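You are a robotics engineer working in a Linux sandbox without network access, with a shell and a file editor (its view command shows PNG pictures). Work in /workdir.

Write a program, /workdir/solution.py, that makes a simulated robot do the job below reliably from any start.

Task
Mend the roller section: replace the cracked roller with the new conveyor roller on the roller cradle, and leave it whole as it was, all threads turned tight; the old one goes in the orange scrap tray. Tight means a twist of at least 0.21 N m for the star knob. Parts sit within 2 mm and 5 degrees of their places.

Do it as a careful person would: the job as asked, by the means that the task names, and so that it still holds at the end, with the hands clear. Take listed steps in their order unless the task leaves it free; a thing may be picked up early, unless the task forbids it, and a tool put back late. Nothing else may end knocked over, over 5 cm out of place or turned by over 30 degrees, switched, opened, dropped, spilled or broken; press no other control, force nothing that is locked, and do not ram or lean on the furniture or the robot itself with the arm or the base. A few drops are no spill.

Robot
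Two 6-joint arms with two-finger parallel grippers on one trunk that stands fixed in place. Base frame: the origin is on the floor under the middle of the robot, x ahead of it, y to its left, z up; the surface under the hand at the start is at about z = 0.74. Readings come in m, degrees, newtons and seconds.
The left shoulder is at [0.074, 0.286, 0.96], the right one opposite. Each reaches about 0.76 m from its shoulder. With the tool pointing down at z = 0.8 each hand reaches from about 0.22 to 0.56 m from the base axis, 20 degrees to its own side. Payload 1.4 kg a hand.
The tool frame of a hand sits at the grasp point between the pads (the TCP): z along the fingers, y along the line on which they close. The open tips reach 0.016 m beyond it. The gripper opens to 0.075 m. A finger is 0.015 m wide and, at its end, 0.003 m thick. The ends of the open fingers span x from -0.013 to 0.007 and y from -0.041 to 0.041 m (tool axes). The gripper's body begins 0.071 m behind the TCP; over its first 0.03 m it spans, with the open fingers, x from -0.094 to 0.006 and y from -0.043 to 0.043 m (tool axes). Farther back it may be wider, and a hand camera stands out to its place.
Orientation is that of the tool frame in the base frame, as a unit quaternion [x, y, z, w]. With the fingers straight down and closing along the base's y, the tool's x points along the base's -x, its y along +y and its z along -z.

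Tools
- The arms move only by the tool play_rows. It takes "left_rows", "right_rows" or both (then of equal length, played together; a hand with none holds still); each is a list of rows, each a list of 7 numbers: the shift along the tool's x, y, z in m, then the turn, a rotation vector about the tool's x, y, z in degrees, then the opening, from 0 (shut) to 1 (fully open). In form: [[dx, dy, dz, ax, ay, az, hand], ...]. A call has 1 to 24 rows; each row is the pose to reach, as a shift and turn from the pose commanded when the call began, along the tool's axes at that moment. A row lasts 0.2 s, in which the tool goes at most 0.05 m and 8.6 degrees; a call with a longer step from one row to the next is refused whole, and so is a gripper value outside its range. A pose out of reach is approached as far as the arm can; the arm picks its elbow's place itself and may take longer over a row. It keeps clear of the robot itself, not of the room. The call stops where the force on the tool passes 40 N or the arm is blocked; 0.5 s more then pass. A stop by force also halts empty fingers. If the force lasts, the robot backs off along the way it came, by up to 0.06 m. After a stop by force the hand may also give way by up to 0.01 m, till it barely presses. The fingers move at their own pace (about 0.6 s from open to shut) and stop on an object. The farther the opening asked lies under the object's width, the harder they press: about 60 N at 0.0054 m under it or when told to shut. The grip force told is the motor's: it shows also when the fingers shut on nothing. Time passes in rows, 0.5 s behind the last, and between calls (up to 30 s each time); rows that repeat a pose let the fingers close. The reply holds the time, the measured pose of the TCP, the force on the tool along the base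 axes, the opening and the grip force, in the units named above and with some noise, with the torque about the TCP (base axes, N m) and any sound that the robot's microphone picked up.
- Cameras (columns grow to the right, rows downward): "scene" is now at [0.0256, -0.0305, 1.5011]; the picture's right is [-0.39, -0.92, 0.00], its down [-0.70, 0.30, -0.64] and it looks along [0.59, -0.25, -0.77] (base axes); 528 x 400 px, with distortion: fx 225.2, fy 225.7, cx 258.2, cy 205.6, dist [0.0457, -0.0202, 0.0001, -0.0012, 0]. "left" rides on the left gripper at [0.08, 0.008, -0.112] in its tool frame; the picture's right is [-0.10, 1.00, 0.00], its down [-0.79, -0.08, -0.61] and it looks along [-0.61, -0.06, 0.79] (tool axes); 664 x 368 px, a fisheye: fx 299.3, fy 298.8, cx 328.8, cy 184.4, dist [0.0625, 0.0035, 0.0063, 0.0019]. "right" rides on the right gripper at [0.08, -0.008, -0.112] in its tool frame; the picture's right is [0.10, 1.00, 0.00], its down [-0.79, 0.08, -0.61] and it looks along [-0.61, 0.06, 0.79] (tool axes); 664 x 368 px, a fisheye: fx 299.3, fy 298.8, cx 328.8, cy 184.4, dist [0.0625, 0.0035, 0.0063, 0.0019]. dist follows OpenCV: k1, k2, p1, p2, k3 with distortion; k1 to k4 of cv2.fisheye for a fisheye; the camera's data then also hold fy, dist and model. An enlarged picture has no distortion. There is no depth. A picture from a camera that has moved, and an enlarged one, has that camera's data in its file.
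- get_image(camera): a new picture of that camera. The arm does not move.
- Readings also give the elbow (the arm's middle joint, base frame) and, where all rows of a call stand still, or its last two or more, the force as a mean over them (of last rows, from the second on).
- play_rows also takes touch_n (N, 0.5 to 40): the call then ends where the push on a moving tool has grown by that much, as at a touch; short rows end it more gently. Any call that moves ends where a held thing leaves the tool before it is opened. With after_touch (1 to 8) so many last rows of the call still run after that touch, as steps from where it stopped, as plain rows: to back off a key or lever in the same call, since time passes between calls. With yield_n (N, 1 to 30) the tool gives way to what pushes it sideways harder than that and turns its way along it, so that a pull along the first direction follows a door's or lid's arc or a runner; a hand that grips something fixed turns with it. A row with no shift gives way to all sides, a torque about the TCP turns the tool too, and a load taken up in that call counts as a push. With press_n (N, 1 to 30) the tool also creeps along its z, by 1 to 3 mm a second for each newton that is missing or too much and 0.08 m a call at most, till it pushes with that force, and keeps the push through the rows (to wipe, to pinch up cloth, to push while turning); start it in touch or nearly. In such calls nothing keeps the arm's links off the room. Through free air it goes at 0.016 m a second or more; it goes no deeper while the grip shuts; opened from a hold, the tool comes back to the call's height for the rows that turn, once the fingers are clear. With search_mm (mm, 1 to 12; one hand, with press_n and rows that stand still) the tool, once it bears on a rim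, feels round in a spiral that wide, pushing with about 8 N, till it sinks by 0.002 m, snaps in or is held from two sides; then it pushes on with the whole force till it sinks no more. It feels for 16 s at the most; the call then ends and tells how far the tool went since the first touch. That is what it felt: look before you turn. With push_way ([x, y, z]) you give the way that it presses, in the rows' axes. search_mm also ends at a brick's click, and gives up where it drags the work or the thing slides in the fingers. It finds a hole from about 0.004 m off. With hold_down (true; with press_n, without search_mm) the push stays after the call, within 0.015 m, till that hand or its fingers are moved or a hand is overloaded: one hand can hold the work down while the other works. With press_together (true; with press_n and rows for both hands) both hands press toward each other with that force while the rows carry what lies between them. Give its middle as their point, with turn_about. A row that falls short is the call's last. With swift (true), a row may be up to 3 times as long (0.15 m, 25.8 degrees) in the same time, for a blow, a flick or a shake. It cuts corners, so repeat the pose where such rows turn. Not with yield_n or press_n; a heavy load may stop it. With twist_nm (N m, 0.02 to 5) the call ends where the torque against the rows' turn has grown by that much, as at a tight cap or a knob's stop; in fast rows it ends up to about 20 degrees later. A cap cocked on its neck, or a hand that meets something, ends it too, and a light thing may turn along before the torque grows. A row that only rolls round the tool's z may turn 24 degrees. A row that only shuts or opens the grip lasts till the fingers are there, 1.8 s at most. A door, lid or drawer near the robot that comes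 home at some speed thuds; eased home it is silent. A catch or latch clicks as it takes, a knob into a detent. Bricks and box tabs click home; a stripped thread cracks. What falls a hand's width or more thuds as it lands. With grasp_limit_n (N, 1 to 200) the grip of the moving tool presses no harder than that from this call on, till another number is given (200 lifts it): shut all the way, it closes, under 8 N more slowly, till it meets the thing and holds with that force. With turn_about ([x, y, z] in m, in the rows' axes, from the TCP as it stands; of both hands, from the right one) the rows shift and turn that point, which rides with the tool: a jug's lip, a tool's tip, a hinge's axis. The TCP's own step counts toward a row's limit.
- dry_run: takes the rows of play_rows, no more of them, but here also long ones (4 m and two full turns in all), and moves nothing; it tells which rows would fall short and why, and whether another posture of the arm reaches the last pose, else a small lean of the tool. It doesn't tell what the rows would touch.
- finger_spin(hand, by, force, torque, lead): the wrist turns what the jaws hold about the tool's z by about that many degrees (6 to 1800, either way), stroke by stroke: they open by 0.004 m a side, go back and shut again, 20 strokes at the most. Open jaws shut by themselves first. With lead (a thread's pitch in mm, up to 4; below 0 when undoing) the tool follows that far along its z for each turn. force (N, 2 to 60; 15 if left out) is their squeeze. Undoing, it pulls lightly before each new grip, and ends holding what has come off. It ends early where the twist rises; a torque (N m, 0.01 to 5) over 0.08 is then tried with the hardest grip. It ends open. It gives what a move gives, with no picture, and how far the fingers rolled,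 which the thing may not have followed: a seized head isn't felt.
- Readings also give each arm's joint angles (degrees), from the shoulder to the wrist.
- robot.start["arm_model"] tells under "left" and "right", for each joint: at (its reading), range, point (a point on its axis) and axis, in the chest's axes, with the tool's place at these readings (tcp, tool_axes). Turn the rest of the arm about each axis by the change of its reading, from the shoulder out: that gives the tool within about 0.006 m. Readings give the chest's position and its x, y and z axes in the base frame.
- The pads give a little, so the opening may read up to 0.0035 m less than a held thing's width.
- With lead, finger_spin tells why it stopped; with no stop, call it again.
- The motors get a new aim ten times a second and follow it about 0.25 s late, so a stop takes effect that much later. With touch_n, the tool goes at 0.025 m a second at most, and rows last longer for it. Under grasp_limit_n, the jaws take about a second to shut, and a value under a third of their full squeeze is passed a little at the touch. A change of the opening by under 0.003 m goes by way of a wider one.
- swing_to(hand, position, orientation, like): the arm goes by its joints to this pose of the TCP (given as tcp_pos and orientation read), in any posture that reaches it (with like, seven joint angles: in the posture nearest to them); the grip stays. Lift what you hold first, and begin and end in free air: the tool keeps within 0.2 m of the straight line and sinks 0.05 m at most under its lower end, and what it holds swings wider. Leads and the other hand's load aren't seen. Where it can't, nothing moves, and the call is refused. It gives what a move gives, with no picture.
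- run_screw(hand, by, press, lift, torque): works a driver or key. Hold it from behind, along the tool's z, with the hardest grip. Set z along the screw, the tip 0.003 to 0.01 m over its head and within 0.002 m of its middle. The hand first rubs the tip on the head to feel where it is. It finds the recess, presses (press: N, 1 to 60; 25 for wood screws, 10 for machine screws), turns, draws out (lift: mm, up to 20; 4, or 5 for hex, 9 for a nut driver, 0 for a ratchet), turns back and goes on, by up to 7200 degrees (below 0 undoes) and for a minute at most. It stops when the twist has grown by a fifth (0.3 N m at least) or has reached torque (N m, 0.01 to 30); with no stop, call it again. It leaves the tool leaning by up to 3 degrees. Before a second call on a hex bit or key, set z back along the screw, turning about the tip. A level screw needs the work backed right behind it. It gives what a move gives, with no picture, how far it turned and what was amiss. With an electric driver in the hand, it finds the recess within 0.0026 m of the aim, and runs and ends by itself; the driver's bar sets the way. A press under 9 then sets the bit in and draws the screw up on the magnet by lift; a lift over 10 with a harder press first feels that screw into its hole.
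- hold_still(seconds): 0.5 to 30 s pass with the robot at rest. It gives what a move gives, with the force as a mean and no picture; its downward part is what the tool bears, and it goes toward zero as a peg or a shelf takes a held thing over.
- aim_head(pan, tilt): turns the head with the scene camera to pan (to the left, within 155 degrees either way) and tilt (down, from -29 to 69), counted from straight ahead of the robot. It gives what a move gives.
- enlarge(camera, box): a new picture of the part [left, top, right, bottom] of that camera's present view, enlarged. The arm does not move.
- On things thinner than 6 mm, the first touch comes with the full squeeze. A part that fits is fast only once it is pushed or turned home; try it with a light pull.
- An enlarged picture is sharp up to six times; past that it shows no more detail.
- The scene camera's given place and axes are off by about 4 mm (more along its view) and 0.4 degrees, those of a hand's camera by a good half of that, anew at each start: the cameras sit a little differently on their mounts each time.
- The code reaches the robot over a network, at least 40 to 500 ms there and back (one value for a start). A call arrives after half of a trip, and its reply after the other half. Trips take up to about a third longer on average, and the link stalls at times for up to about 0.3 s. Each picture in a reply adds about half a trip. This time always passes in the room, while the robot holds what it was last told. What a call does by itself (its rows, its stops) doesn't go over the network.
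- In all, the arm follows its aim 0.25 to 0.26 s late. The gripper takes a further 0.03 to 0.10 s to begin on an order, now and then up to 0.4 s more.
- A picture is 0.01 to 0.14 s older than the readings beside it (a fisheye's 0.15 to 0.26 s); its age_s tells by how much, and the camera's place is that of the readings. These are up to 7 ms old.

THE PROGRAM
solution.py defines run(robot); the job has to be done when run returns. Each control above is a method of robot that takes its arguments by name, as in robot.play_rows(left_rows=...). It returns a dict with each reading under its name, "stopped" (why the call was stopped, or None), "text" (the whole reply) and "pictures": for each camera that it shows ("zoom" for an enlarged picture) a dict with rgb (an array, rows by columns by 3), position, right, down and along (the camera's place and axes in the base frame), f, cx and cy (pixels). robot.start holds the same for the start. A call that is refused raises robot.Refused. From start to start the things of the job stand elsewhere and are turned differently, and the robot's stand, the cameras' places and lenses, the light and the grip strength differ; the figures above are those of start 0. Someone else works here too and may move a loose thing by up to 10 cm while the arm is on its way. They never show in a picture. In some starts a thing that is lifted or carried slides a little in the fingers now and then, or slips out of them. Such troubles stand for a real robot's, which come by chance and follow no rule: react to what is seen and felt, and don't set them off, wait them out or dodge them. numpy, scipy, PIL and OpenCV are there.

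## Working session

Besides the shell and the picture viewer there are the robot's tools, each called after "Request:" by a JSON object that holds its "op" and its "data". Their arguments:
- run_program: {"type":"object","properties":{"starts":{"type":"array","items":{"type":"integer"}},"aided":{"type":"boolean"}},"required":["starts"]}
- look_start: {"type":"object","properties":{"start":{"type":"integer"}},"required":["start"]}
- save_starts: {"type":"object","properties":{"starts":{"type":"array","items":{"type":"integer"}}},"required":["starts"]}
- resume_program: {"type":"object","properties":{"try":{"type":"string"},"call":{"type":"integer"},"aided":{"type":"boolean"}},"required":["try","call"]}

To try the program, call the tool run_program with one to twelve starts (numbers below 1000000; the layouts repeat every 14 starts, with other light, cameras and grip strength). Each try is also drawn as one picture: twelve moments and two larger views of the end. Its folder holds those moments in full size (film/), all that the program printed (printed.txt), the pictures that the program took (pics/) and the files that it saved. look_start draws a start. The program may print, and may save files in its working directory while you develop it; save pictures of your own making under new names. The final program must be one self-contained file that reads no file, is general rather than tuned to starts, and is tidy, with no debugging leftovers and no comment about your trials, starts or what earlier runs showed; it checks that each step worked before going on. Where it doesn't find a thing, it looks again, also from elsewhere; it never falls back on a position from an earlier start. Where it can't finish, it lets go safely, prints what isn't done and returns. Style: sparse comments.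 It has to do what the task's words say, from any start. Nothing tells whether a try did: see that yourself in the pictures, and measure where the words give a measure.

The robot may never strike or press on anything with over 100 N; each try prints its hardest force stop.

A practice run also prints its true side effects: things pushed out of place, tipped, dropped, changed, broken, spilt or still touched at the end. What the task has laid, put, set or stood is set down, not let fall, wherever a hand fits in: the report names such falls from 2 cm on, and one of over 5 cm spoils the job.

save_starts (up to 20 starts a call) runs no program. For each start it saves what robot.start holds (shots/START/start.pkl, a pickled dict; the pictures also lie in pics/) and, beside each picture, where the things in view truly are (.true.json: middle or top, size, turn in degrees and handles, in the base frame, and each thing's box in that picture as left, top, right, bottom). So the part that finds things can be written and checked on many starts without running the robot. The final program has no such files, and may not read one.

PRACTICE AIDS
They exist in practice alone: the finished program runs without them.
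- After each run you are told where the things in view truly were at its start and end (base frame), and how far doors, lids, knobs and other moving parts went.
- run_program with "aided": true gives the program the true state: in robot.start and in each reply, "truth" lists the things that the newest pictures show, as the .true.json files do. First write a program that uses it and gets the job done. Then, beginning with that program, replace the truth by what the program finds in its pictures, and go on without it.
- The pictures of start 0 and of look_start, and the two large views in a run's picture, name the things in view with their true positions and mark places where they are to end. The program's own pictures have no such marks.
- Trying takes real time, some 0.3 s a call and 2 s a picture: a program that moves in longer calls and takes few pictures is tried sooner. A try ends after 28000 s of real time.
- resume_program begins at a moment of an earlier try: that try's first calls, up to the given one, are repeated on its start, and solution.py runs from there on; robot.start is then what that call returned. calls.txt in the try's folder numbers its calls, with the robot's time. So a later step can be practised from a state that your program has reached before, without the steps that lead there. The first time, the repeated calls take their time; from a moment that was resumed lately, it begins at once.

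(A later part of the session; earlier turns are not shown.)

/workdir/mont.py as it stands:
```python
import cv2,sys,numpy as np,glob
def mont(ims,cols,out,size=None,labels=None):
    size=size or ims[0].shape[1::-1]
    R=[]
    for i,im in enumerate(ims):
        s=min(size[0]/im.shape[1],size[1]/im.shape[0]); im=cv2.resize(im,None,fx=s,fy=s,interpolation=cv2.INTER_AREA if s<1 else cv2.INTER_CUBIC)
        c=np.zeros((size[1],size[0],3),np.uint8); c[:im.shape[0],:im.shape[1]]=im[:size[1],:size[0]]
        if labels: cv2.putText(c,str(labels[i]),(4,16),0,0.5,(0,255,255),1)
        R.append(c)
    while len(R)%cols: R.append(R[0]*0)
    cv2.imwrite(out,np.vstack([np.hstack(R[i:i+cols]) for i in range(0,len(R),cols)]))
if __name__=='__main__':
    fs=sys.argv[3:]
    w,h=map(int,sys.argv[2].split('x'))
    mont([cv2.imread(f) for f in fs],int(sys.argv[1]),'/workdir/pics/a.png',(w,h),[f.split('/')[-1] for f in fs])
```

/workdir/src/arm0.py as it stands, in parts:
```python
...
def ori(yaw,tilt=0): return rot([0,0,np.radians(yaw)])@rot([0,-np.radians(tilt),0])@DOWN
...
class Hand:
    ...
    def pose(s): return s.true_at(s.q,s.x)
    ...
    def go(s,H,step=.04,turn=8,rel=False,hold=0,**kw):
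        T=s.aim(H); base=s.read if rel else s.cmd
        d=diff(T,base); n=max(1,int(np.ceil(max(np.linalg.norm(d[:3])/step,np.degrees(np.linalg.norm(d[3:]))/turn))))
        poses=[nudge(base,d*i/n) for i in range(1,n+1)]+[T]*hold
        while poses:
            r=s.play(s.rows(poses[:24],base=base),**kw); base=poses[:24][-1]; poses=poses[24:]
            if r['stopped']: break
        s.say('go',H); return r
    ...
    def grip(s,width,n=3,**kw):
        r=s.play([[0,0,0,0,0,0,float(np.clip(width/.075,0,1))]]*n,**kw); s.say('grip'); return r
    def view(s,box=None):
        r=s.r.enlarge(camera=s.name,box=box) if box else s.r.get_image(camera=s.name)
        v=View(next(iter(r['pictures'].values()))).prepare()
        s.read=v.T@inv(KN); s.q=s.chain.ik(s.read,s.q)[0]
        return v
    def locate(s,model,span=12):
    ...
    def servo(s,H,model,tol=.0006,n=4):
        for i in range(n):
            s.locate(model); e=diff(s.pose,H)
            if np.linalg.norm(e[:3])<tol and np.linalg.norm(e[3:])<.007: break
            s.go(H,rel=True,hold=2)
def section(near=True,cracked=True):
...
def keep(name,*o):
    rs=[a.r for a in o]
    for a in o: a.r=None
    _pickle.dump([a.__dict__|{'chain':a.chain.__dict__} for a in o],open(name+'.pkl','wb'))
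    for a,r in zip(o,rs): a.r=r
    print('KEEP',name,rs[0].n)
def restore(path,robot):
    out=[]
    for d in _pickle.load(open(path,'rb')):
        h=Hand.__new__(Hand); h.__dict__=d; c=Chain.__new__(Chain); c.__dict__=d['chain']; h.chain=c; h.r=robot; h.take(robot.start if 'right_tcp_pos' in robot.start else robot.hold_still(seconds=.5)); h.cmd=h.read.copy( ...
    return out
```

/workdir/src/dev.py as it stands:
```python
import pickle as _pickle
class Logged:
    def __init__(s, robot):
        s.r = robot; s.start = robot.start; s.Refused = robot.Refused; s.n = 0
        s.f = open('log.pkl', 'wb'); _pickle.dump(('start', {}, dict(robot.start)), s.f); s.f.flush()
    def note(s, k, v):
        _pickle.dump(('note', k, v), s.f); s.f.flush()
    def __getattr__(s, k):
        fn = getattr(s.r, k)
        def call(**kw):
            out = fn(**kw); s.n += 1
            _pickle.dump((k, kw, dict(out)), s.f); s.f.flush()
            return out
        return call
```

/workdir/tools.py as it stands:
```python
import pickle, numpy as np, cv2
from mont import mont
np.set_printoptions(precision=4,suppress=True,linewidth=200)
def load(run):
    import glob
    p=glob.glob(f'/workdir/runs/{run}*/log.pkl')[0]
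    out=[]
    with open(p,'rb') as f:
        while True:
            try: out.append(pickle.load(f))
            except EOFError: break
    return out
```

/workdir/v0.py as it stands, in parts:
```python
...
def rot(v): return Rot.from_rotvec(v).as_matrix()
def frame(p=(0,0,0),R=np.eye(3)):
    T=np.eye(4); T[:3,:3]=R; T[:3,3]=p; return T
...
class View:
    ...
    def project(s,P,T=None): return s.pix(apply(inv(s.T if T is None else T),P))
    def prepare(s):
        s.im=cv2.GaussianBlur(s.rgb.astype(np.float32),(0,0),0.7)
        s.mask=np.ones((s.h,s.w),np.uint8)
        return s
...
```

View /workdir/start0/pics/000_scene.png

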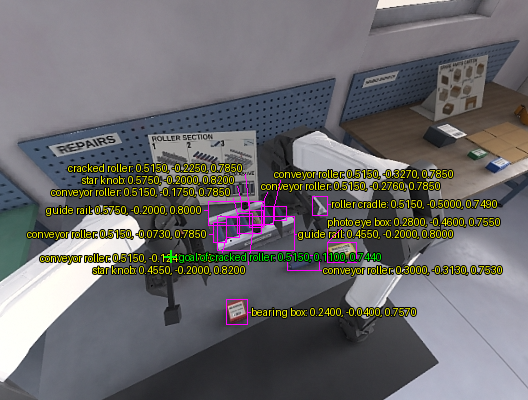

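View /workdir/pics/a.png

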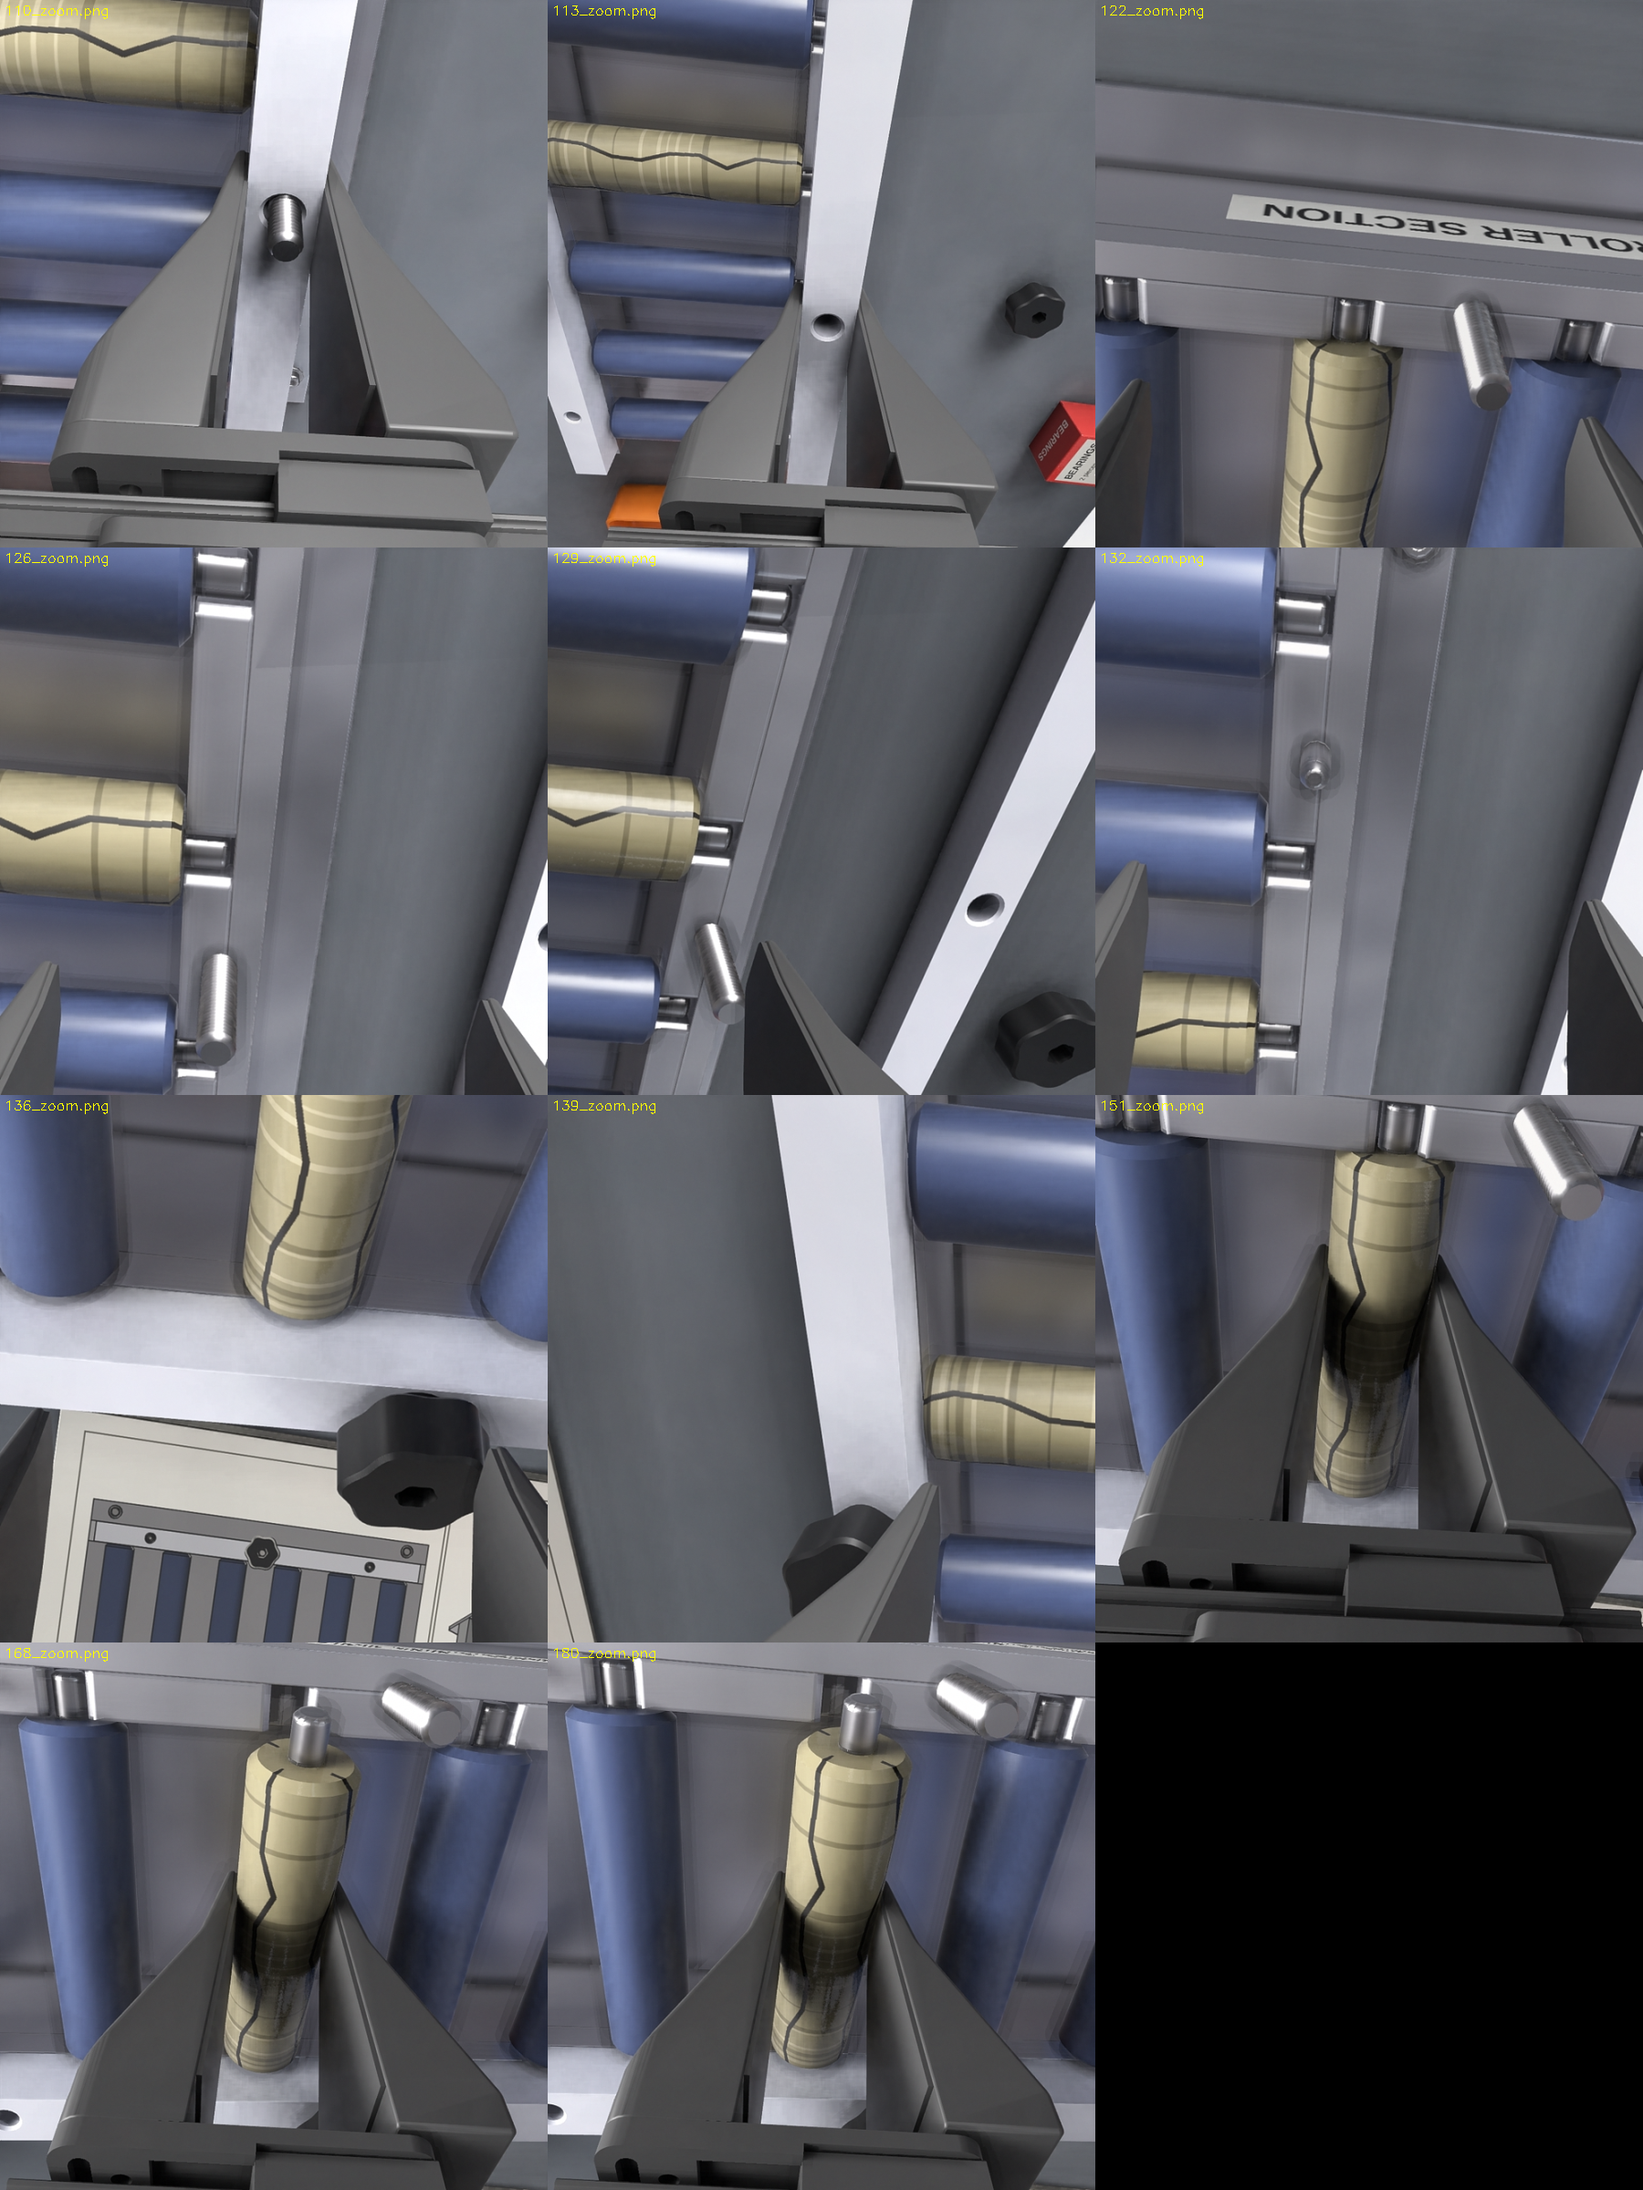

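```bash
cd /workdir && ls runs/00[2-6]*/pics/*zoom.png pics; cat runs/003_start1/solution.py | tail -30
```

```text
runs/003_start1/pics/001_zoom.png
runs/003_start1/pics/003_zoom.png
runs/003_start1/pics/004_zoom.png
runs/003_start1/pics/005_zoom.png
runs/003_start1/pics/006_zoom.png
runs/003_start1/pics/007_zoom.png
runs/003_start1/pics/008_zoom.png
runs/005_start1/pics/003_zoom.png
runs/005_start1/pics/064_zoom.png
runs/005_start1/pics/067_zoom.png
runs/005_start1/pics/070_zoom.png
runs/005_start1/pics/074_zoom.png
runs/005_start1/pics/077_zoom.png
runs/006_start1/pics/025_zoom.png
runs/006_start1/pics/029_zoom.png
runs/006_start1/pics/033_zoom.png

pics:
a.png
sc.png
import numpy as np, cv2, pickle
def run(robot):
    r = robot.enlarge(camera='scene', box=[160, 70, 300, 170])
    print(r['text']); print({k:v for k,v in r['pictures']['zoom'].items() if k!='rgb'}, r['pictures']['zoom']['rgb'].shape)
    r = robot.play_rows(left_rows=[[0,0.04*i,0,0,0,0,1] for i in range(1,8)])
    print(r['text']); print(r['pictures'].keys())
    r = robot.enlarge(camera='scene', box=[160, 70, 300, 170])
    r = robot.enlarge(camera='scene', box=[220, 150, 330, 235])
    r = robot.enlarge(camera='scene', box=[310, 140, 400, 210])
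    r = robot.enlarge(camera='scene', box=[160, 80, 230, 130])
    r = robot.enlarge(camera='scene', box=[230, 75, 295, 125])
    r = robot.enlarge(camera='scene', box=[165, 115, 235, 170])
    r = robot.get_image(camera='scene')
    print(r['text'])
    r = robot.hold_still(seconds=5)
    print(r['text'])
    r = robot.get_image(camera='scene')
```

```bash
cd /workdir && python3 mont.py 3 528x400 runs/003_start1/pics/00[3-8]_zoom.png
```

```text
(no output)
```

View /workdir/pics/a.png

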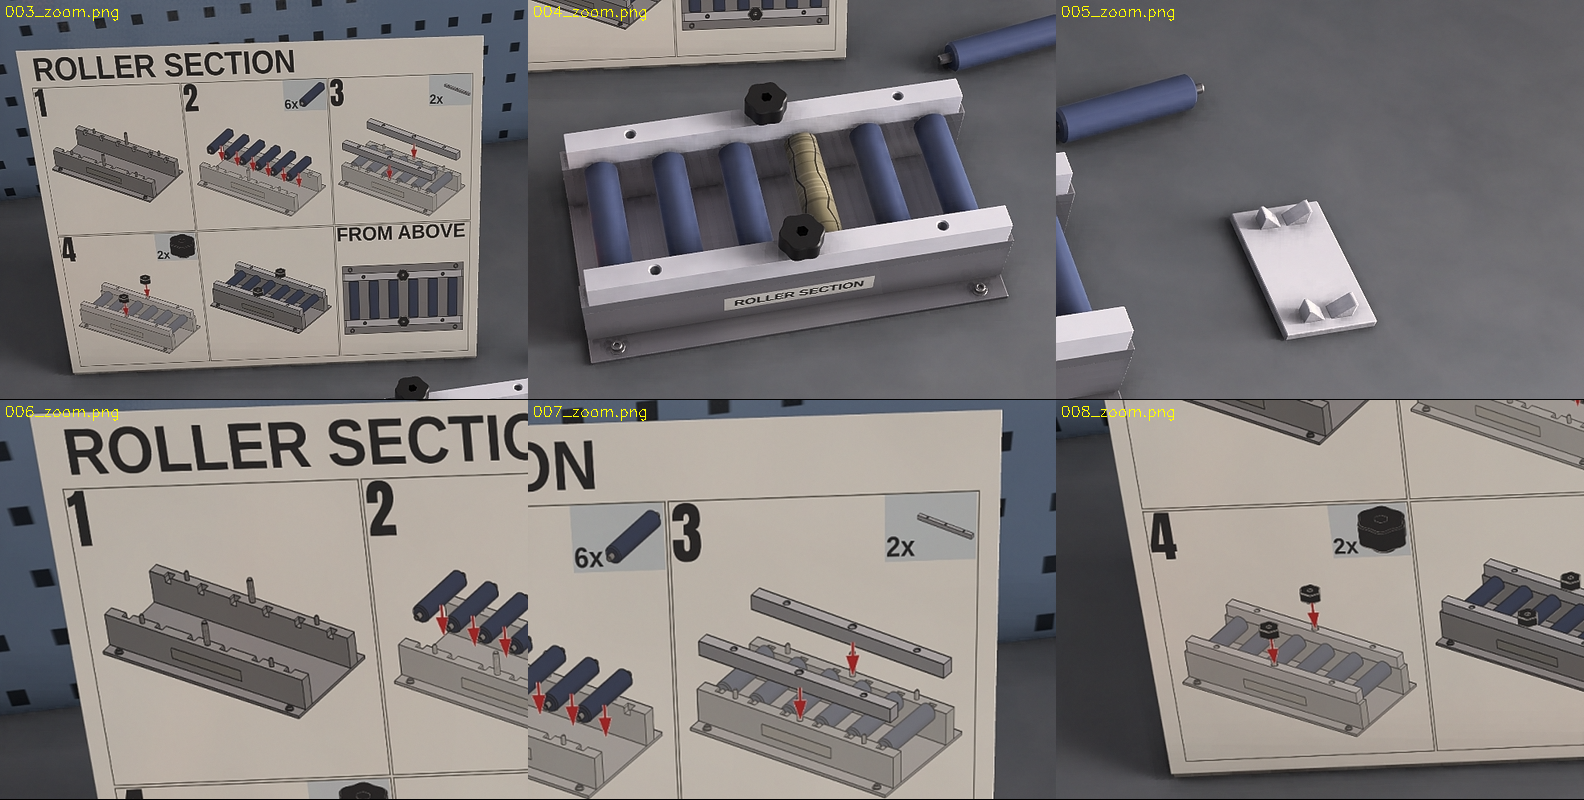

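```bash
cd /workdir && grep -n KEEP -B3 -A3 runs/011_start1/printed.txt; sed -n 136,146p runs/011_start1/calls.txt | cut -c1-150; head -5 runs/011_start1/calls.txt | cut -c1-200; cat kin.py | head -40
```

```text
106-[112] 193.3 go r at [  1.4 -26.2  56.5] err [ 1.4 -0.8  1.5  0.2 -0.1 -0.1] F [-0.7, -0.3, 0.3] M [0.02, -0.02, -0.01] open 0.0746 0.0 
107-  locate good 0.68 innov [-2.4  0.6  4.3 -0.9 -0.5 -0.4] pose [  0.6 -25.6  59.7]
108-[115] 197.6 go r at [  2.7 -25.2  58.8] err [ 2.7  0.2 -1.2  0.3 -0.4  0.8] F [1.3, 1.2, 0.7] M [0.04, 0.0, 0.01] open 0.0746 0.1 
109:KEEP k 115
110-[116] 198.7 grip r at [  1.  -25.7  54.5] err  F [0.4, 0.3, 0.3] M [-0.01, 0.0, -0.01] open 0.0402 0.0 
111-[117] 200.7 go r at [-15.  -26.5  -0.7] err [-0.  -1.1 -0.7  0.1  0.4  0.1] F [0.8, -0.2, 1.0] M [0.05, -0.18, 0.02] open 0.0402 0.0 
112-  locate good 0.68 innov [ 2.2  0.5  1.2  0.4 -0.4 -0.2] pose [-12.  -25.7   0.6]
136 221.2 s play_rows
137 221.5 s get_image
138 223.8 s play_rows
139 224.0 s get_image
140 224.5 s enlarge
141 226.9 s play_rows
142 227.1 s get_image
143 229.6 s play_rows
144 229.9 s get_image
145 232.5 s play_rows
146 232.7 s get_image
1 2.5 s play_rows
2 5.9 s play_rows
3 6.1 s get_image
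4 9.5 s play_rows
5 9.7 s get_image
import numpy as np, pickle
from scipy.spatial.transform import Rotation as Rot
J=[0,1,3,4,5,6]
def rot(v): return Rot.from_rotvec(v).as_matrix()
class Chain:
    def __init__(s,start,hand):
        m=start['arm_model'][hand]; c=np.array(start['chest position'])
        s.q0=np.radians(m['at'])[J]; s.lim=np.radians(m['range'])[J]
        s.p=np.array(m['point'])[J]+c; s.a=np.array(m['axis'])[J]; s.a/=np.linalg.norm(s.a,axis=1)[:,None]
        s.tcp=np.array(m['tcp'])+c; s.R=Rot.from_matrix(np.array(m['tool_axes']).T).as_matrix()
    def fk(s,q):
        R=np.eye(3); t=np.zeros(3); P=[];A=[]
        for p,a,d in zip(s.p,s.a,q-s.q0):
            P.append(R@p+t);A.append(R@a)
            Q=rot(a*d); t=t+R@(p-Q@p); R=R@Q
        x=R@s.tcp+t; P=np.array(P);A=np.array(A)
        return x,R@s.R,np.vstack([np.cross(A,x-P).T,A.T]),P
    def ik(s,x,R,q=None):
        q=s.q0.copy() if q is None else q.copy()
        for i in range(100):
            y,Q,Jm,P=s.fk(q)
            e=np.r_[x-y,0.2*Rot.from_matrix(R@Q.T).as_rotvec()]; Jm[3:]*=0.2
            if np.linalg.norm(e)<1e-5: break
            dq=np.linalg.solve(Jm.T@Jm+1e-4*np.eye(6),Jm.T@e); dq*=min(1,0.3/np.abs(dq).max())
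            q=np.clip(q+dq,s.lim[:,0],s.lim[:,1])
        return q,np.linalg.norm(e)
DOWN=np.diag([-1.,1,-1])
def ori(yaw,tilt): return rot([0,0,np.radians(yaw)])@rot([0,-np.radians(tilt),0])@DOWN
```

```bash
cd /workdir && cat > t4.py <<'E'
from tools import *
exec(open('v0.py').read()); exec(open('src/arm0.py').read())
L=load('011')
Z_=[]
for i,(k,kw,o) in enumerate(L):
    if k=='note': Z_.append((View(L[i-1][2]['pictures']['zoom']).prepare(),o))
def over(v,cam,lines,k=1.5):
    im=cv2.resize(v.rgb[:,:,::-1],None,fx=k,fy=k,interpolation=cv2.INTER_CUBIC)
    for P in lines:
        u=(v.project(np.array(P)*1e-3,cam)+.5)*k-.5
        cv2.polylines(im,[np.rint(u*16).astype(np.int32)],False,(0,0,255),1,cv2.LINE_AA,4)
    return im
t=np.linspace(0,2*np.pi,40)
def circ(x,y,z,r): return np.c_[x+0*t,y+r*np.cos(t),z+r*np.sin(t)]
def circz(x,y,z,r): return np.c_[x+r*np.cos(t),y+r*np.sin(t),z+0*t]
ls=[]
for x in(-51,-62,-69,51): ls.append([[x,-150,0],[x,150,0]])
for y in (-25.4,25.4,-76.2):
    ls+= [circ(-50,y,-5.5,10.5),circ(-48,y,-5.5,12.5),circ(-60,y,-5.5,4),circ(48,y,-5.5,12.5)]
    for d in(-7,7): ls.append([[-51,y+d,0],[-62,y+d,0]])
ls+=[circz(-60,0,0,3),circz(-60,0,32,3),circz(-60,-101.6,0,2.5),circz(-60,-101.6,10,2.5)]
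mont([over(v,c,ls) for v,c in Z_[:4]],2,'pics/a.png')
E
python3 t4.py
```

```text
(no output)
```

View /workdir/pics/a.png

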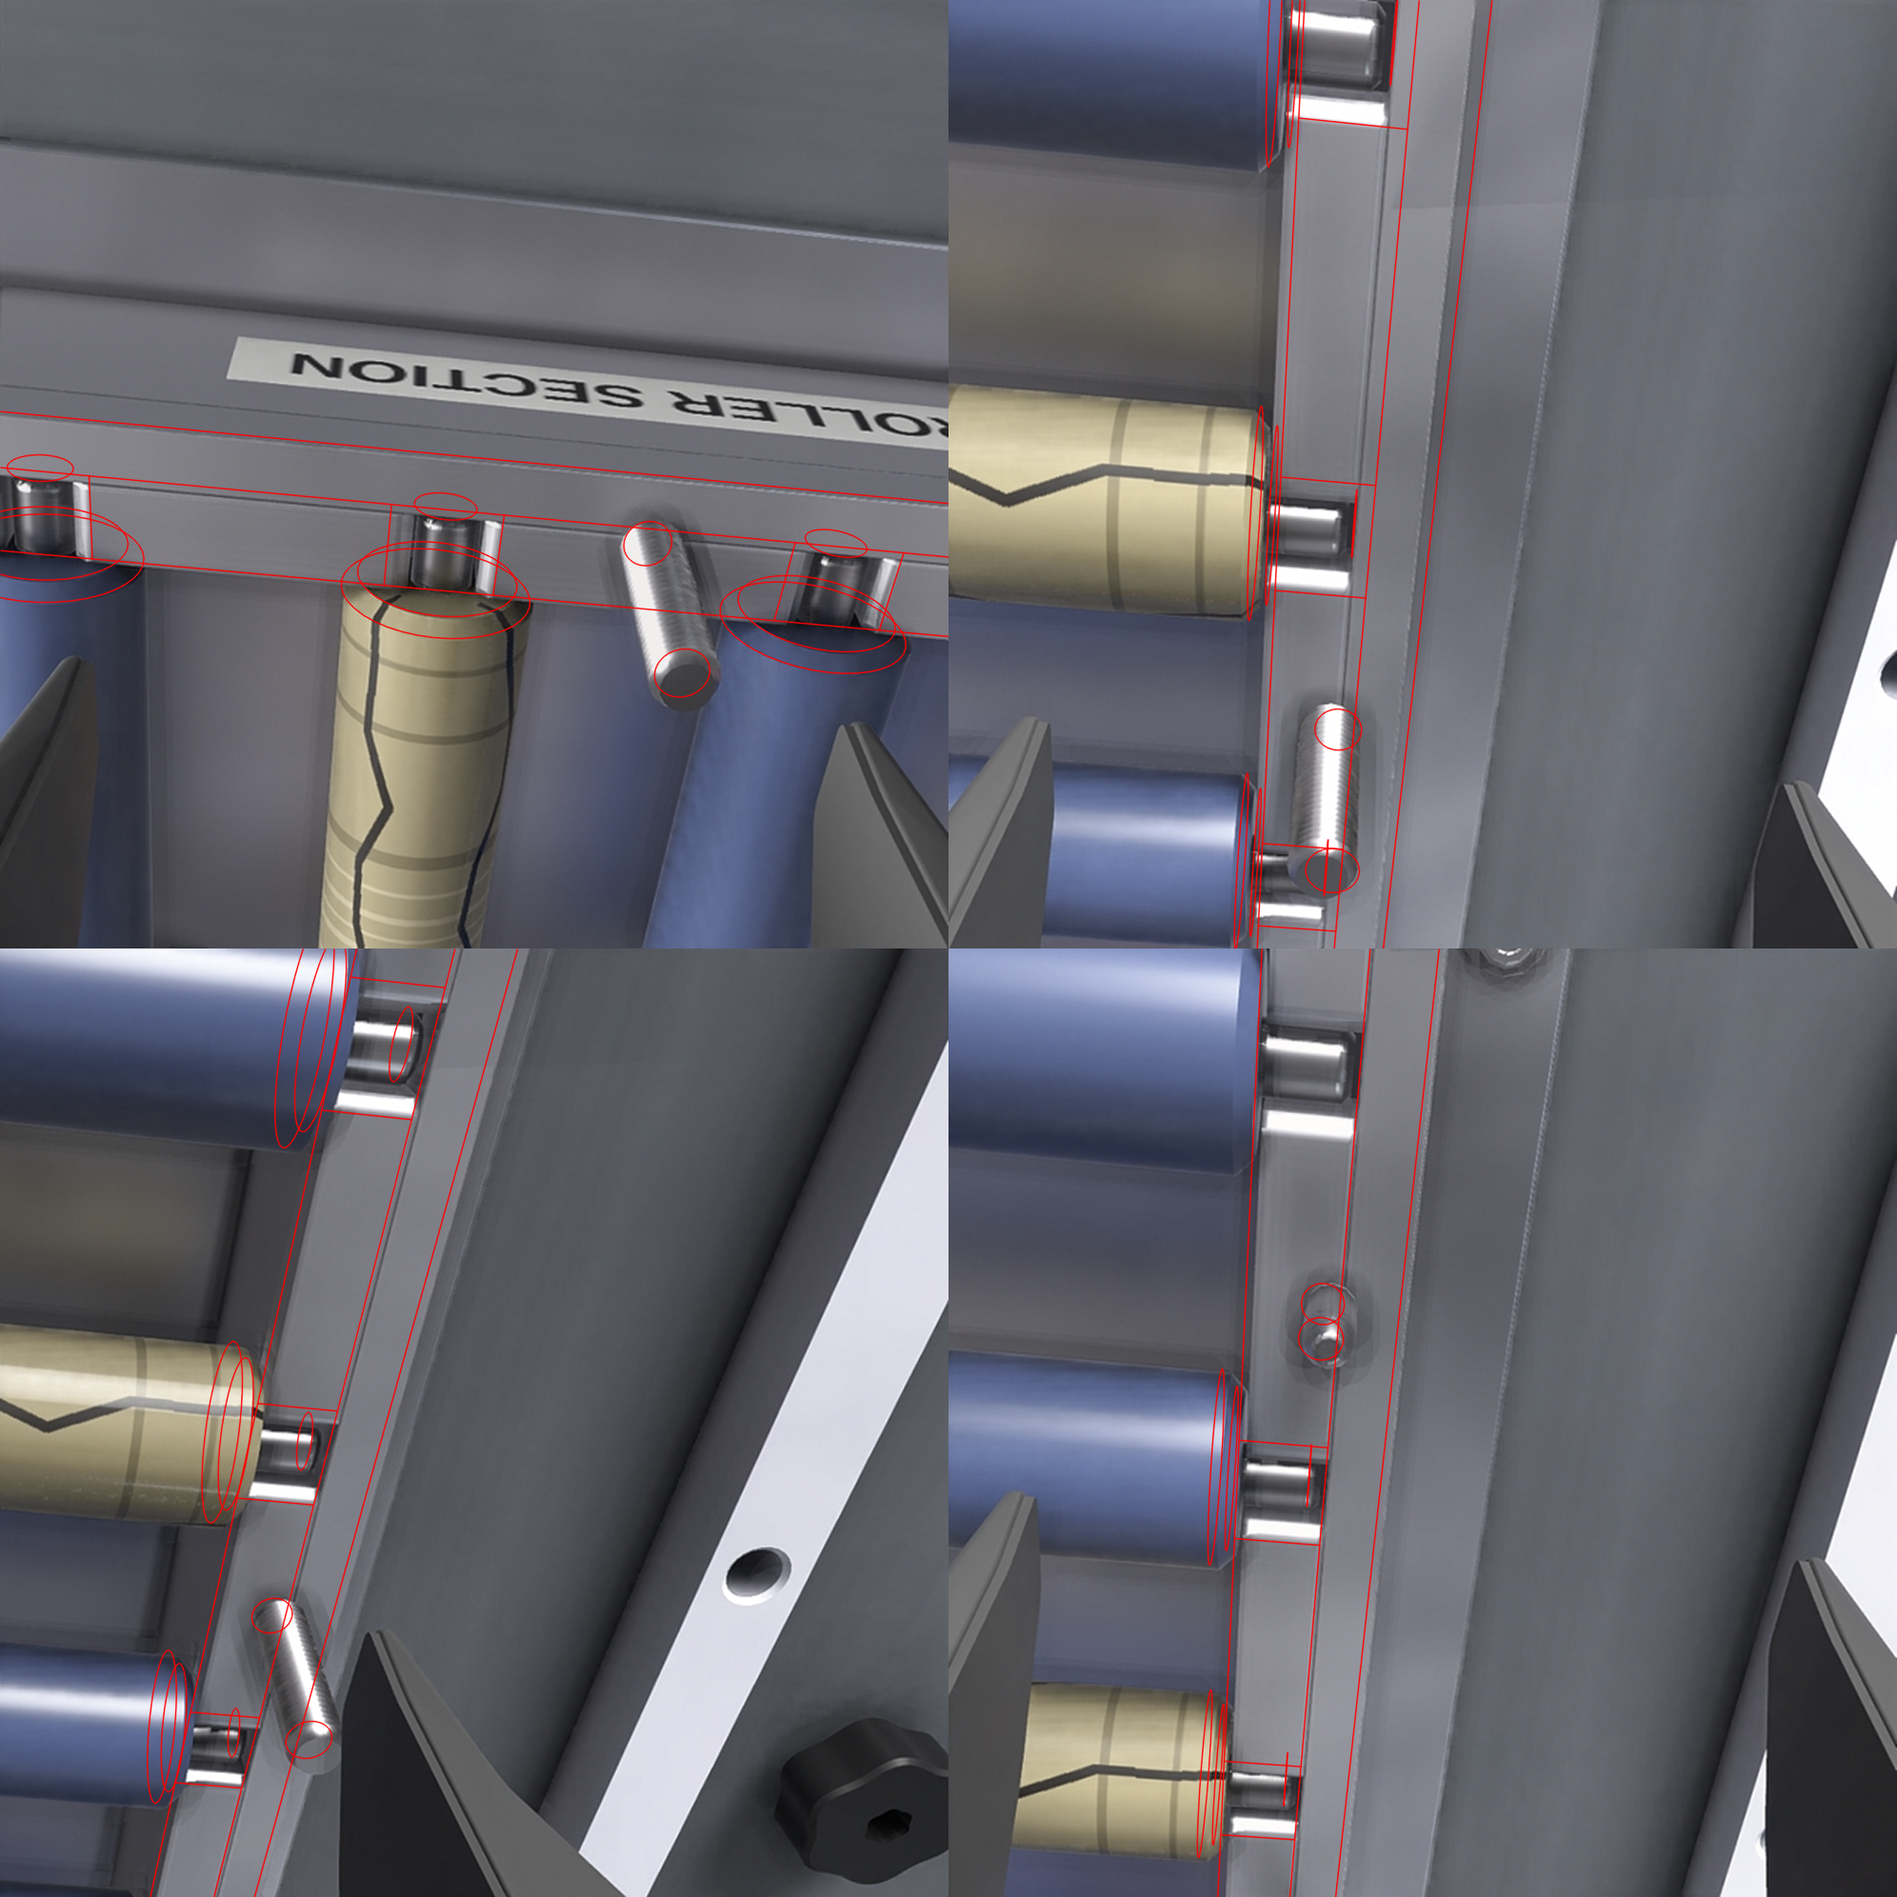

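```bash
cd /workdir && cat > src/x3.py <<'E'
def run(robot):
    robot=Logged(robot)
    L,A=restore('/workdir/runs/011_start1/k.pkl',robot)
    m=section(False); m2=section(False,False)
    A.locate(m,20); A.grip(.042,1)
    A.go(frame([-.015,-.0254,.05],ori(0,25)),hold=1); A.locate(m)
    H=frame([-.005,-.0254,-.001],ori(0,25)); A.go(H,step=.01); A.servo(H,m,.001,3)
    A.grip(0,1,grasp_limit_n=30); A.free=False
    def snap():
        A.locate(m2); robot.note('cam',A.pose@A.K)
    snap()
    piv=np.array([.054,-.0254,-.0055])
    def at(a,d,dz=0): return frame([0,0,dz])@frame(piv)@frame(R=rot(Y*np.radians(a)))@frame(-piv)@frame([-d,0,0])@H
    for a,d in [(5,0),(9,.002),(12,.003),(12,.008),(12,.014),(12,.02)]:
        A.go(at(a,d),turn=2,step=.004,hold=1); snap()
    A.free=True
    A.go(at(12,.02,.02),step=.01,hold=1); snap(); A.view([210,20,450,260])
    keep('k',L,A)
    A.servo(at(12,.014),m2,.0006,4); snap()
    A.free=False
    for a,d in [(12,.008),(12,.002),(10,-.002),(5,-.002),(0,0)]:
        A.go(at(a,d),turn=2,step=.003,hold=1); snap()
    A.grip(.042,1); A.free=True
    A.go(frame([-.015,-.0254,.04],ori(0,25)),hold=1); A.locate(m);A.view([210,20,450,260])
E
cat src/dev.py v0.py src/arm0.py src/x3.py > solution.py
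```

```text
(no output)
```

Request:
{"op": "resume_program", "data": {"try": "011_start1", "call": 115, "aided": true}}

```text
start 1: the program ran to its end; ended at 243 s after 51 calls; force stops 0; side effects: none; picture: runs/012_start1/film.png
truly, at the start (base frame, m): conveyor roller middle [0.515, -0.023, 0.785], turned -90.0 degrees; conveyor roller middle [0.515, -0.074, 0.785], turned -90.0 degrees; conveyor roller middle [0.515, -0.125, 0.785], turned -90.0 degrees; conveyor roller middle [0.662, -0.376, 0.752], turned -171.0 degrees; conveyor roller middle [0.515, -0.226, 0.785], turned -90.0 degrees; conveyor roller middle [0.515, -0.277, 0.785], turned -90.0 degrees; guide rail middle [0.455, -0.15, 0.8], turned -90.0 degrees; guide rail middle [0.575, -0.15, 0.8], turned -90.0 degrees; star knob middle [0.455, -0.15, 0.82], turned -90.0 degrees; star knob middle [0.575, -0.15, 0.82], turned -90.0 degrees; cracked roller middle [0.515, -0.175, 0.785], turned -90.0 degrees; orange scrap tray top [0.515, 0.16, 0.744], turned -90.0 degrees; bearing box middle [0.24, 0.01, 0.757], turned -95.0 degrees; photo eye box middle [0.28, -0.41, 0.755], turned -98.0 degrees; scrap tray middle [0.515, 0.16, 0.757], turned -90.0 degrees; roller cradle middle [0.515, -0.45, 0.749], turned -90.0 degrees
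truly, at the end (base frame, m): conveyor roller middle [0.515, -0.023, 0.785], turned -90.0 degrees; conveyor roller middle [0.515, -0.074, 0.785], turned -90.0 degrees; conveyor roller middle [0.515, -0.125, 0.785], turned -90.0 degrees; conveyor roller middle [0.662, -0.376, 0.752], turned -171.0 degrees; conveyor roller middle [0.515, -0.226, 0.785], turned -90.0 degrees; conveyor roller middle [0.515, -0.277, 0.785], turned -90.0 degrees; guide rail middle [0.367, -0.149, 0.75], turned -90.0 degrees; guide rail middle [0.575, -0.15, 0.8], turned -90.0 degrees; star knob middle [0.32, -0.099, 0.75], turned -76.0 degrees; star knob middle [0.575, -0.15, 0.82], turned -90.0 degrees; cracked roller middle [0.516, -0.176, 0.785], turned -90.0 degrees; orange scrap tray top [0.515, 0.16, 0.744], turned -90.0 degrees; roller cradle middle [0.515, -0.45, 0.749], turned -90.0 degrees; leaflet middle [0.799, -0.046, 0.873], turned -97.0 degrees; photo eye box middle [0.28, -0.41, 0.755], turned -98.0 degrees; bearing box middle [0.24, 0.01, 0.757], turned -95.0 degrees
.1] F [0.3, 0.1, -1.0] M [0.03, 0.01, 0.03] open 0.0239 30.3 
  locate good 0.72 innov [ 0.2 -0.  -0.2  0.  -0.  -0.1] pose [-23.7 -26.6  29.5]
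KEEP k 28
  locate good 0.70 innov [-0. -0.  0.  0. -0. -0.] pose [-23.7 -26.6  29.5]
[30] 222.8 go r at [-16.  -24.9  20.2] err [ 0.5  0.5  6.2  0.4 -0.9 -0.1] F [-1.2, 0.2, -0.8] M [-0.01, -0.01, 0.0] open 0.0239 30.6 
  locate good 0.67 innov [ 0.5  0.5  0.9  0.1 -0.2  0.1] pose [-14.7 -24.4  20.9]
[32] 224.7 go r at [-18.3 -26.4  13.6] err [-1.8 -1.  -0.5 -0.3  0.1 -0.1] F [-1.0, -0.6, -0.4] M [0.0, -0.01, 0.01] open 0.0239 30.6 
  locate good 0.62 innov [ 0.  -0.2 -0.2  0.1  0.1 -0. ] pose [-17.4 -26.5  13.4]
[34] 226.6 go r at [-17.4 -26.   12.9] err [-0.9 -0.6 -1.1 -0.1  0.1  0.1] F [-1.5, -0.6, -1.1] M [0.05, -0.01, -0.01] open 0.0239 30.7 
  locate good 0.62 innov [-0.   0.2  0.2 -0.  -0.   0.1] pose [-16.4 -25.6  13. ]
[36] 228.4 go r at [-17.6 -25.9  13.2] err [-1.1 -0.5 -0.8 -0.1  0.1  0.2] F [-0.5, 0.6, -0.9] M [-0.02, 0.01, 0.0] open 0.0239 30.1 
  locate good 0.58 innov [-0.1  0.1 -0.   0.  -0.1  0. ] pose [-16.6 -25.6  13.1]
[38] 230.5 go r at [-12.2 -25.2  12.4] err [-1.6  0.2 -0.5  0.  -0.1  0.2] F [-0.5, 0.1, -0.9] M [0.03, 0.02, -0.03] open 0.0239 30.7 
  locate good 0.63 innov [-0.1  1.1  0.2 -0.  -0.1  0.1] pose [-11.2 -24.3  12.6]
[40] 232.6 go r at [ -6.9 -24.9  11.7] err [-2.2  0.5  0.1 -0.1  0.1  0.2] F [-0.8, -0.5, -1.5] M [0.03, 0.0, -0.03] open 0.0239 29.9 
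  locate good 0.62 innov [ 0.1  0.9  0.4 -0.1 -0.1  0.1] pose [ -5.9 -24.2  11.8]
[42] 234.4 go r at [ -6.2 -24.4  10.7] err [-4.9  1.   1.9 -0.1  1.2  0.3] F [-1.3, 0.0, 2.1] M [0.0, -0.15, -0.06] open 0.0239 30.5 
  locate good 0.61 innov [-0.2  0.1  0.   0.1  0.  -0. ] pose [ -5.6 -24.2  10.9]
[44] 236.4 go r at [ -6.8 -24.3   5.1] err [-4.5  1.1  1.1  0.2  1.1  0.1] F [-1.1, -0.1, 2.9] M [-0.03, -0.15, 0.02] open 0.0239 30.1 
  locate good 0.55 innov [ 0.3 -0.1 -0.   0.1 -0.1  0. ] pose [ -5.8 -24.4   5.1]
[46] 238.6 go r at [ -6.9 -24.5  -0.8] err [-1.9  0.9  0.2  0.2  0.3  0.2] F [0.7, 0.1, 0.9] M [0.0, -0.09, -0.02] open 0.0239 30.5 
  locate good 0.48 innov [ 0.5 -0.2 -0.2 -0.   0.  -0.1] pose [ -5.9 -24.6  -1.4]
[48] 240.3 grip r at [ -6.7 -25.1  -1.3] err  F [0.4, 0.2, -0.5] M [0.02, 0.03, 0.03] open 0.0422 0.0 
[49] 241.6 go r at [-13.8 -25.5  37.6] err [ 1.2 -0.1 -2.4  0.1  0.1  0.3] F [-0.4, 0.3, -0.3] M [0.0, -0.02, 0.04] open 0.0422 0.2 
  locate good 0.63 innov [-0.4 -0.4 -1.1  0.1 -0.2  0. ] pose [-13.2 -26.5  36.8]
```

```bash
cd /workdir; head -32 runs/012_start1/printed.txt; P=runs/012_start1/pics; ls $P | grep png | tr '\n' ' '; python3 mont.py 3 664x368 $(ls $P/*_right.png | tail -18)
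```

```text
  locate good 0.70 innov [ 0.2  2.7  1.   0.6 -0.4  0.1] pose [  2.1 -22.7  54.3]
[2] 195.3 grip r at [  0.8 -23.3  54.2] err  F [-0.1, 0.8, 0.5] M [0.01, 0.0, 0.0] open 0.0422 0.0 
[3] 197.2 go r at [-14.4 -28.2  48.4] err [ 0.6 -2.8 -1.6 -0.2  0.3 -0.4] F [0.4, 1.0, 0.5] M [-0.02, -0.01, 0.02] open 0.0422 0.1 
  locate good 0.64 innov [-0.1 -1.6 -0.7  0.3 -0.3  0. ] pose [-13.3 -29.5  47.6]
[5] 199.5 go r at [ -6.  -25.9   2.3] err [-1.  -0.5  3.3  0.   0.  -0.2] F [-0.3, 0.2, 0.8] M [0.0, -0.04, -0.02] open 0.0422 0.1 
  locate good 0.52 innov [ 1.6  0.2  1.   0.1 -0.3 -0. ] pose [ -3.6 -25.7   3.4]
[7] 201.3 go r at [ -3.7 -25.7   1.1] err [ 1.3 -0.3  2.1  0.1 -0.3  0.1] F [-1.3, -0.4, -0.1] M [-0.02, -0.01, -0.01] open 0.0422 0.0 
  locate good 0.52 innov [ 0.2  0.3  0.1  0.  -0.   0. ] pose [ -2.7 -25.3   1. ]
[9] 203.2 go r at [ -6.6 -24.7  -2.3] err [-1.6  0.7 -1.3 -0.2 -0.3  0.2] F [0.0, -0.8, 0.7] M [0.02, 0.01, -0.01] open 0.0422 0.1 
  locate good 0.50 innov [ 0.4 -0.3 -0.2  0.   0.1 -0. ] pose [ -5.7 -25.   -2.5]
[11] 205.0 go r at [ -6.3 -25.8  -1.1] err [-1.3 -0.4 -0.1 -0.2  0.   0. ] F [-0.4, -0.1, -0.2] M [0.01, -0.04, 0.02] open 0.0422 0.1 
[12] 206.8 grip r at [ -6.9 -26.5  -1.4] err  F [0.8, 0.4, 0.3] M [0.05, -0.05, 0.0] open 0.0239 30.7 
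  locate good 0.47 innov [-0.4  1.3  0.1 -0.   0.   0.1] pose [ -6.4 -24.5  -1.5]
[14] 208.8 go r at [ -7.3 -25.5   3.7] err [-2.9 -0.1 -0.4 -0.4  0.2  0.2] F [-1.1, 0.1, -1.0] M [-0.05, 0.03, -0.03] open 0.0239 30.6 
  locate good 0.54 innov [ 0.3  1.3  0.4 -0.  -0.2  0. ] pose [ -5.9 -24.    4.1]
[16] 210.8 go r at [ -7.3 -25.2   8.1] err [-1.8  0.2 -0.4 -0.1  0.   0.2] F [-2.1, 0.3, -1.3] M [-0.02, 0.01, 0.01] open 0.0239 30.0 
  locate good 0.57 innov [ 0.5  0.9  0.4  0.1 -0.3  0. ] pose [ -6.2 -24.3   8.6]
[18] 212.7 go r at [ -8.4 -25.4  11.6] err [-2.7  0.  -0.2 -0.1 -0.   0.1] F [-0.4, 0.8, 0.4] M [-0.01, 0.0, -0.02] open 0.0239 31.1 
  locate good 0.60 innov [ 0.3  0.2  0.4  0.  -0.1 -0. ] pose [ -7.2 -24.8  11.8]
[20] 214.5 go r at [ -8.5 -24.9  11.4] err [ 2.1  0.5 -1.5  0.  -0.7  0.1] F [1.0, 0.9, -0.4] M [-0.01, -0.06, 0.02] open 0.0239 30.6 
  locate good 0.58 innov [ 0.3 -0.1  0.1  0.  -0.1 -0. ] pose [ -7.4 -24.8  11. ]
[22] 216.3 go r at [-15.6 -25.   10.3] err [ 0.9  0.4 -3.8  0.2 -0.4  0.2] F [-0.1, -0.8, -1.3] M [0.02, -0.04, 0.05] open 0.0239 29.9 
  locate good 0.60 innov [ 0.4 -0.4 -0.1  0.  -0.  -0.1] pose [-14.8 -25.3  10.1]
[24] 218.1 go r at [-23.5 -26.5  10.7] err [-1.2 -1.1 -4.7  0.1  0.5 -0. ] F [0.2, 0.0, -0.8] M [0.04, 0.0, 0.01] open 0.0239 30.2 
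  locate good 0.60 innov [-0.1 -1.3 -0.1  0.  -0.1 -0.2] pose [-22.7 -27.2  10.7]
[26] 220.1 go r at [-24.4 -26.5  29.9] err [-2.  -1.1 -5.4 -0.   0.6 -0.1] F [0.3, 0.1, -1.0] M [0.03, 0.01, 0.03] open 0.0239 30.3 
  locate good 0.72 innov [ 0.2 -0.  -0.2  0.  -0.  -0.1] pose [-23.7 -26.6  29.5]
KEEP k 28
  locate good 0.70 innov [-0. -0.  0.  0. -0. -0.] pose [-23.7 -26.6  29.5]
[30] 222.8 go r at [-16.  -24.9  20.2] err [ 0.5  0.5  6.2  0.4 -0.9 -0.1] F [-1.2, 0.2, -0.8] M [-0.01, -0.01, 0.0] open 0.0239 30.6 
  locate good 0.67 innov [ 0.5  0.5  0.9  0.1 -0.2  0.1] pose [-14.7 -24.4  20.9]
[32] 224.7 go r at [-18.3 -26.4  13.6] err [-1.8 -1.  -0.5 -0.3  0.1 -0.1] F [-1.0, -0.6, -0.4] M [0.0, -0.01, 0.01] open 0.0239 30.6 
143_right.png 146_right.png 148_right.png 150_right.png 152_right.png 156_right.png 158_right.png 160_right.png 162_right.png 164_right.png 167_right.png 169_right.png 171_right.png 172_zoom.png 173_right.png 175_right.png 177_right.png 179_right.png 182_right.png 184_right.png 186_right.png 188_right.png 190_right.png 192_right.png 196_right.png 197_zoom.png 
```

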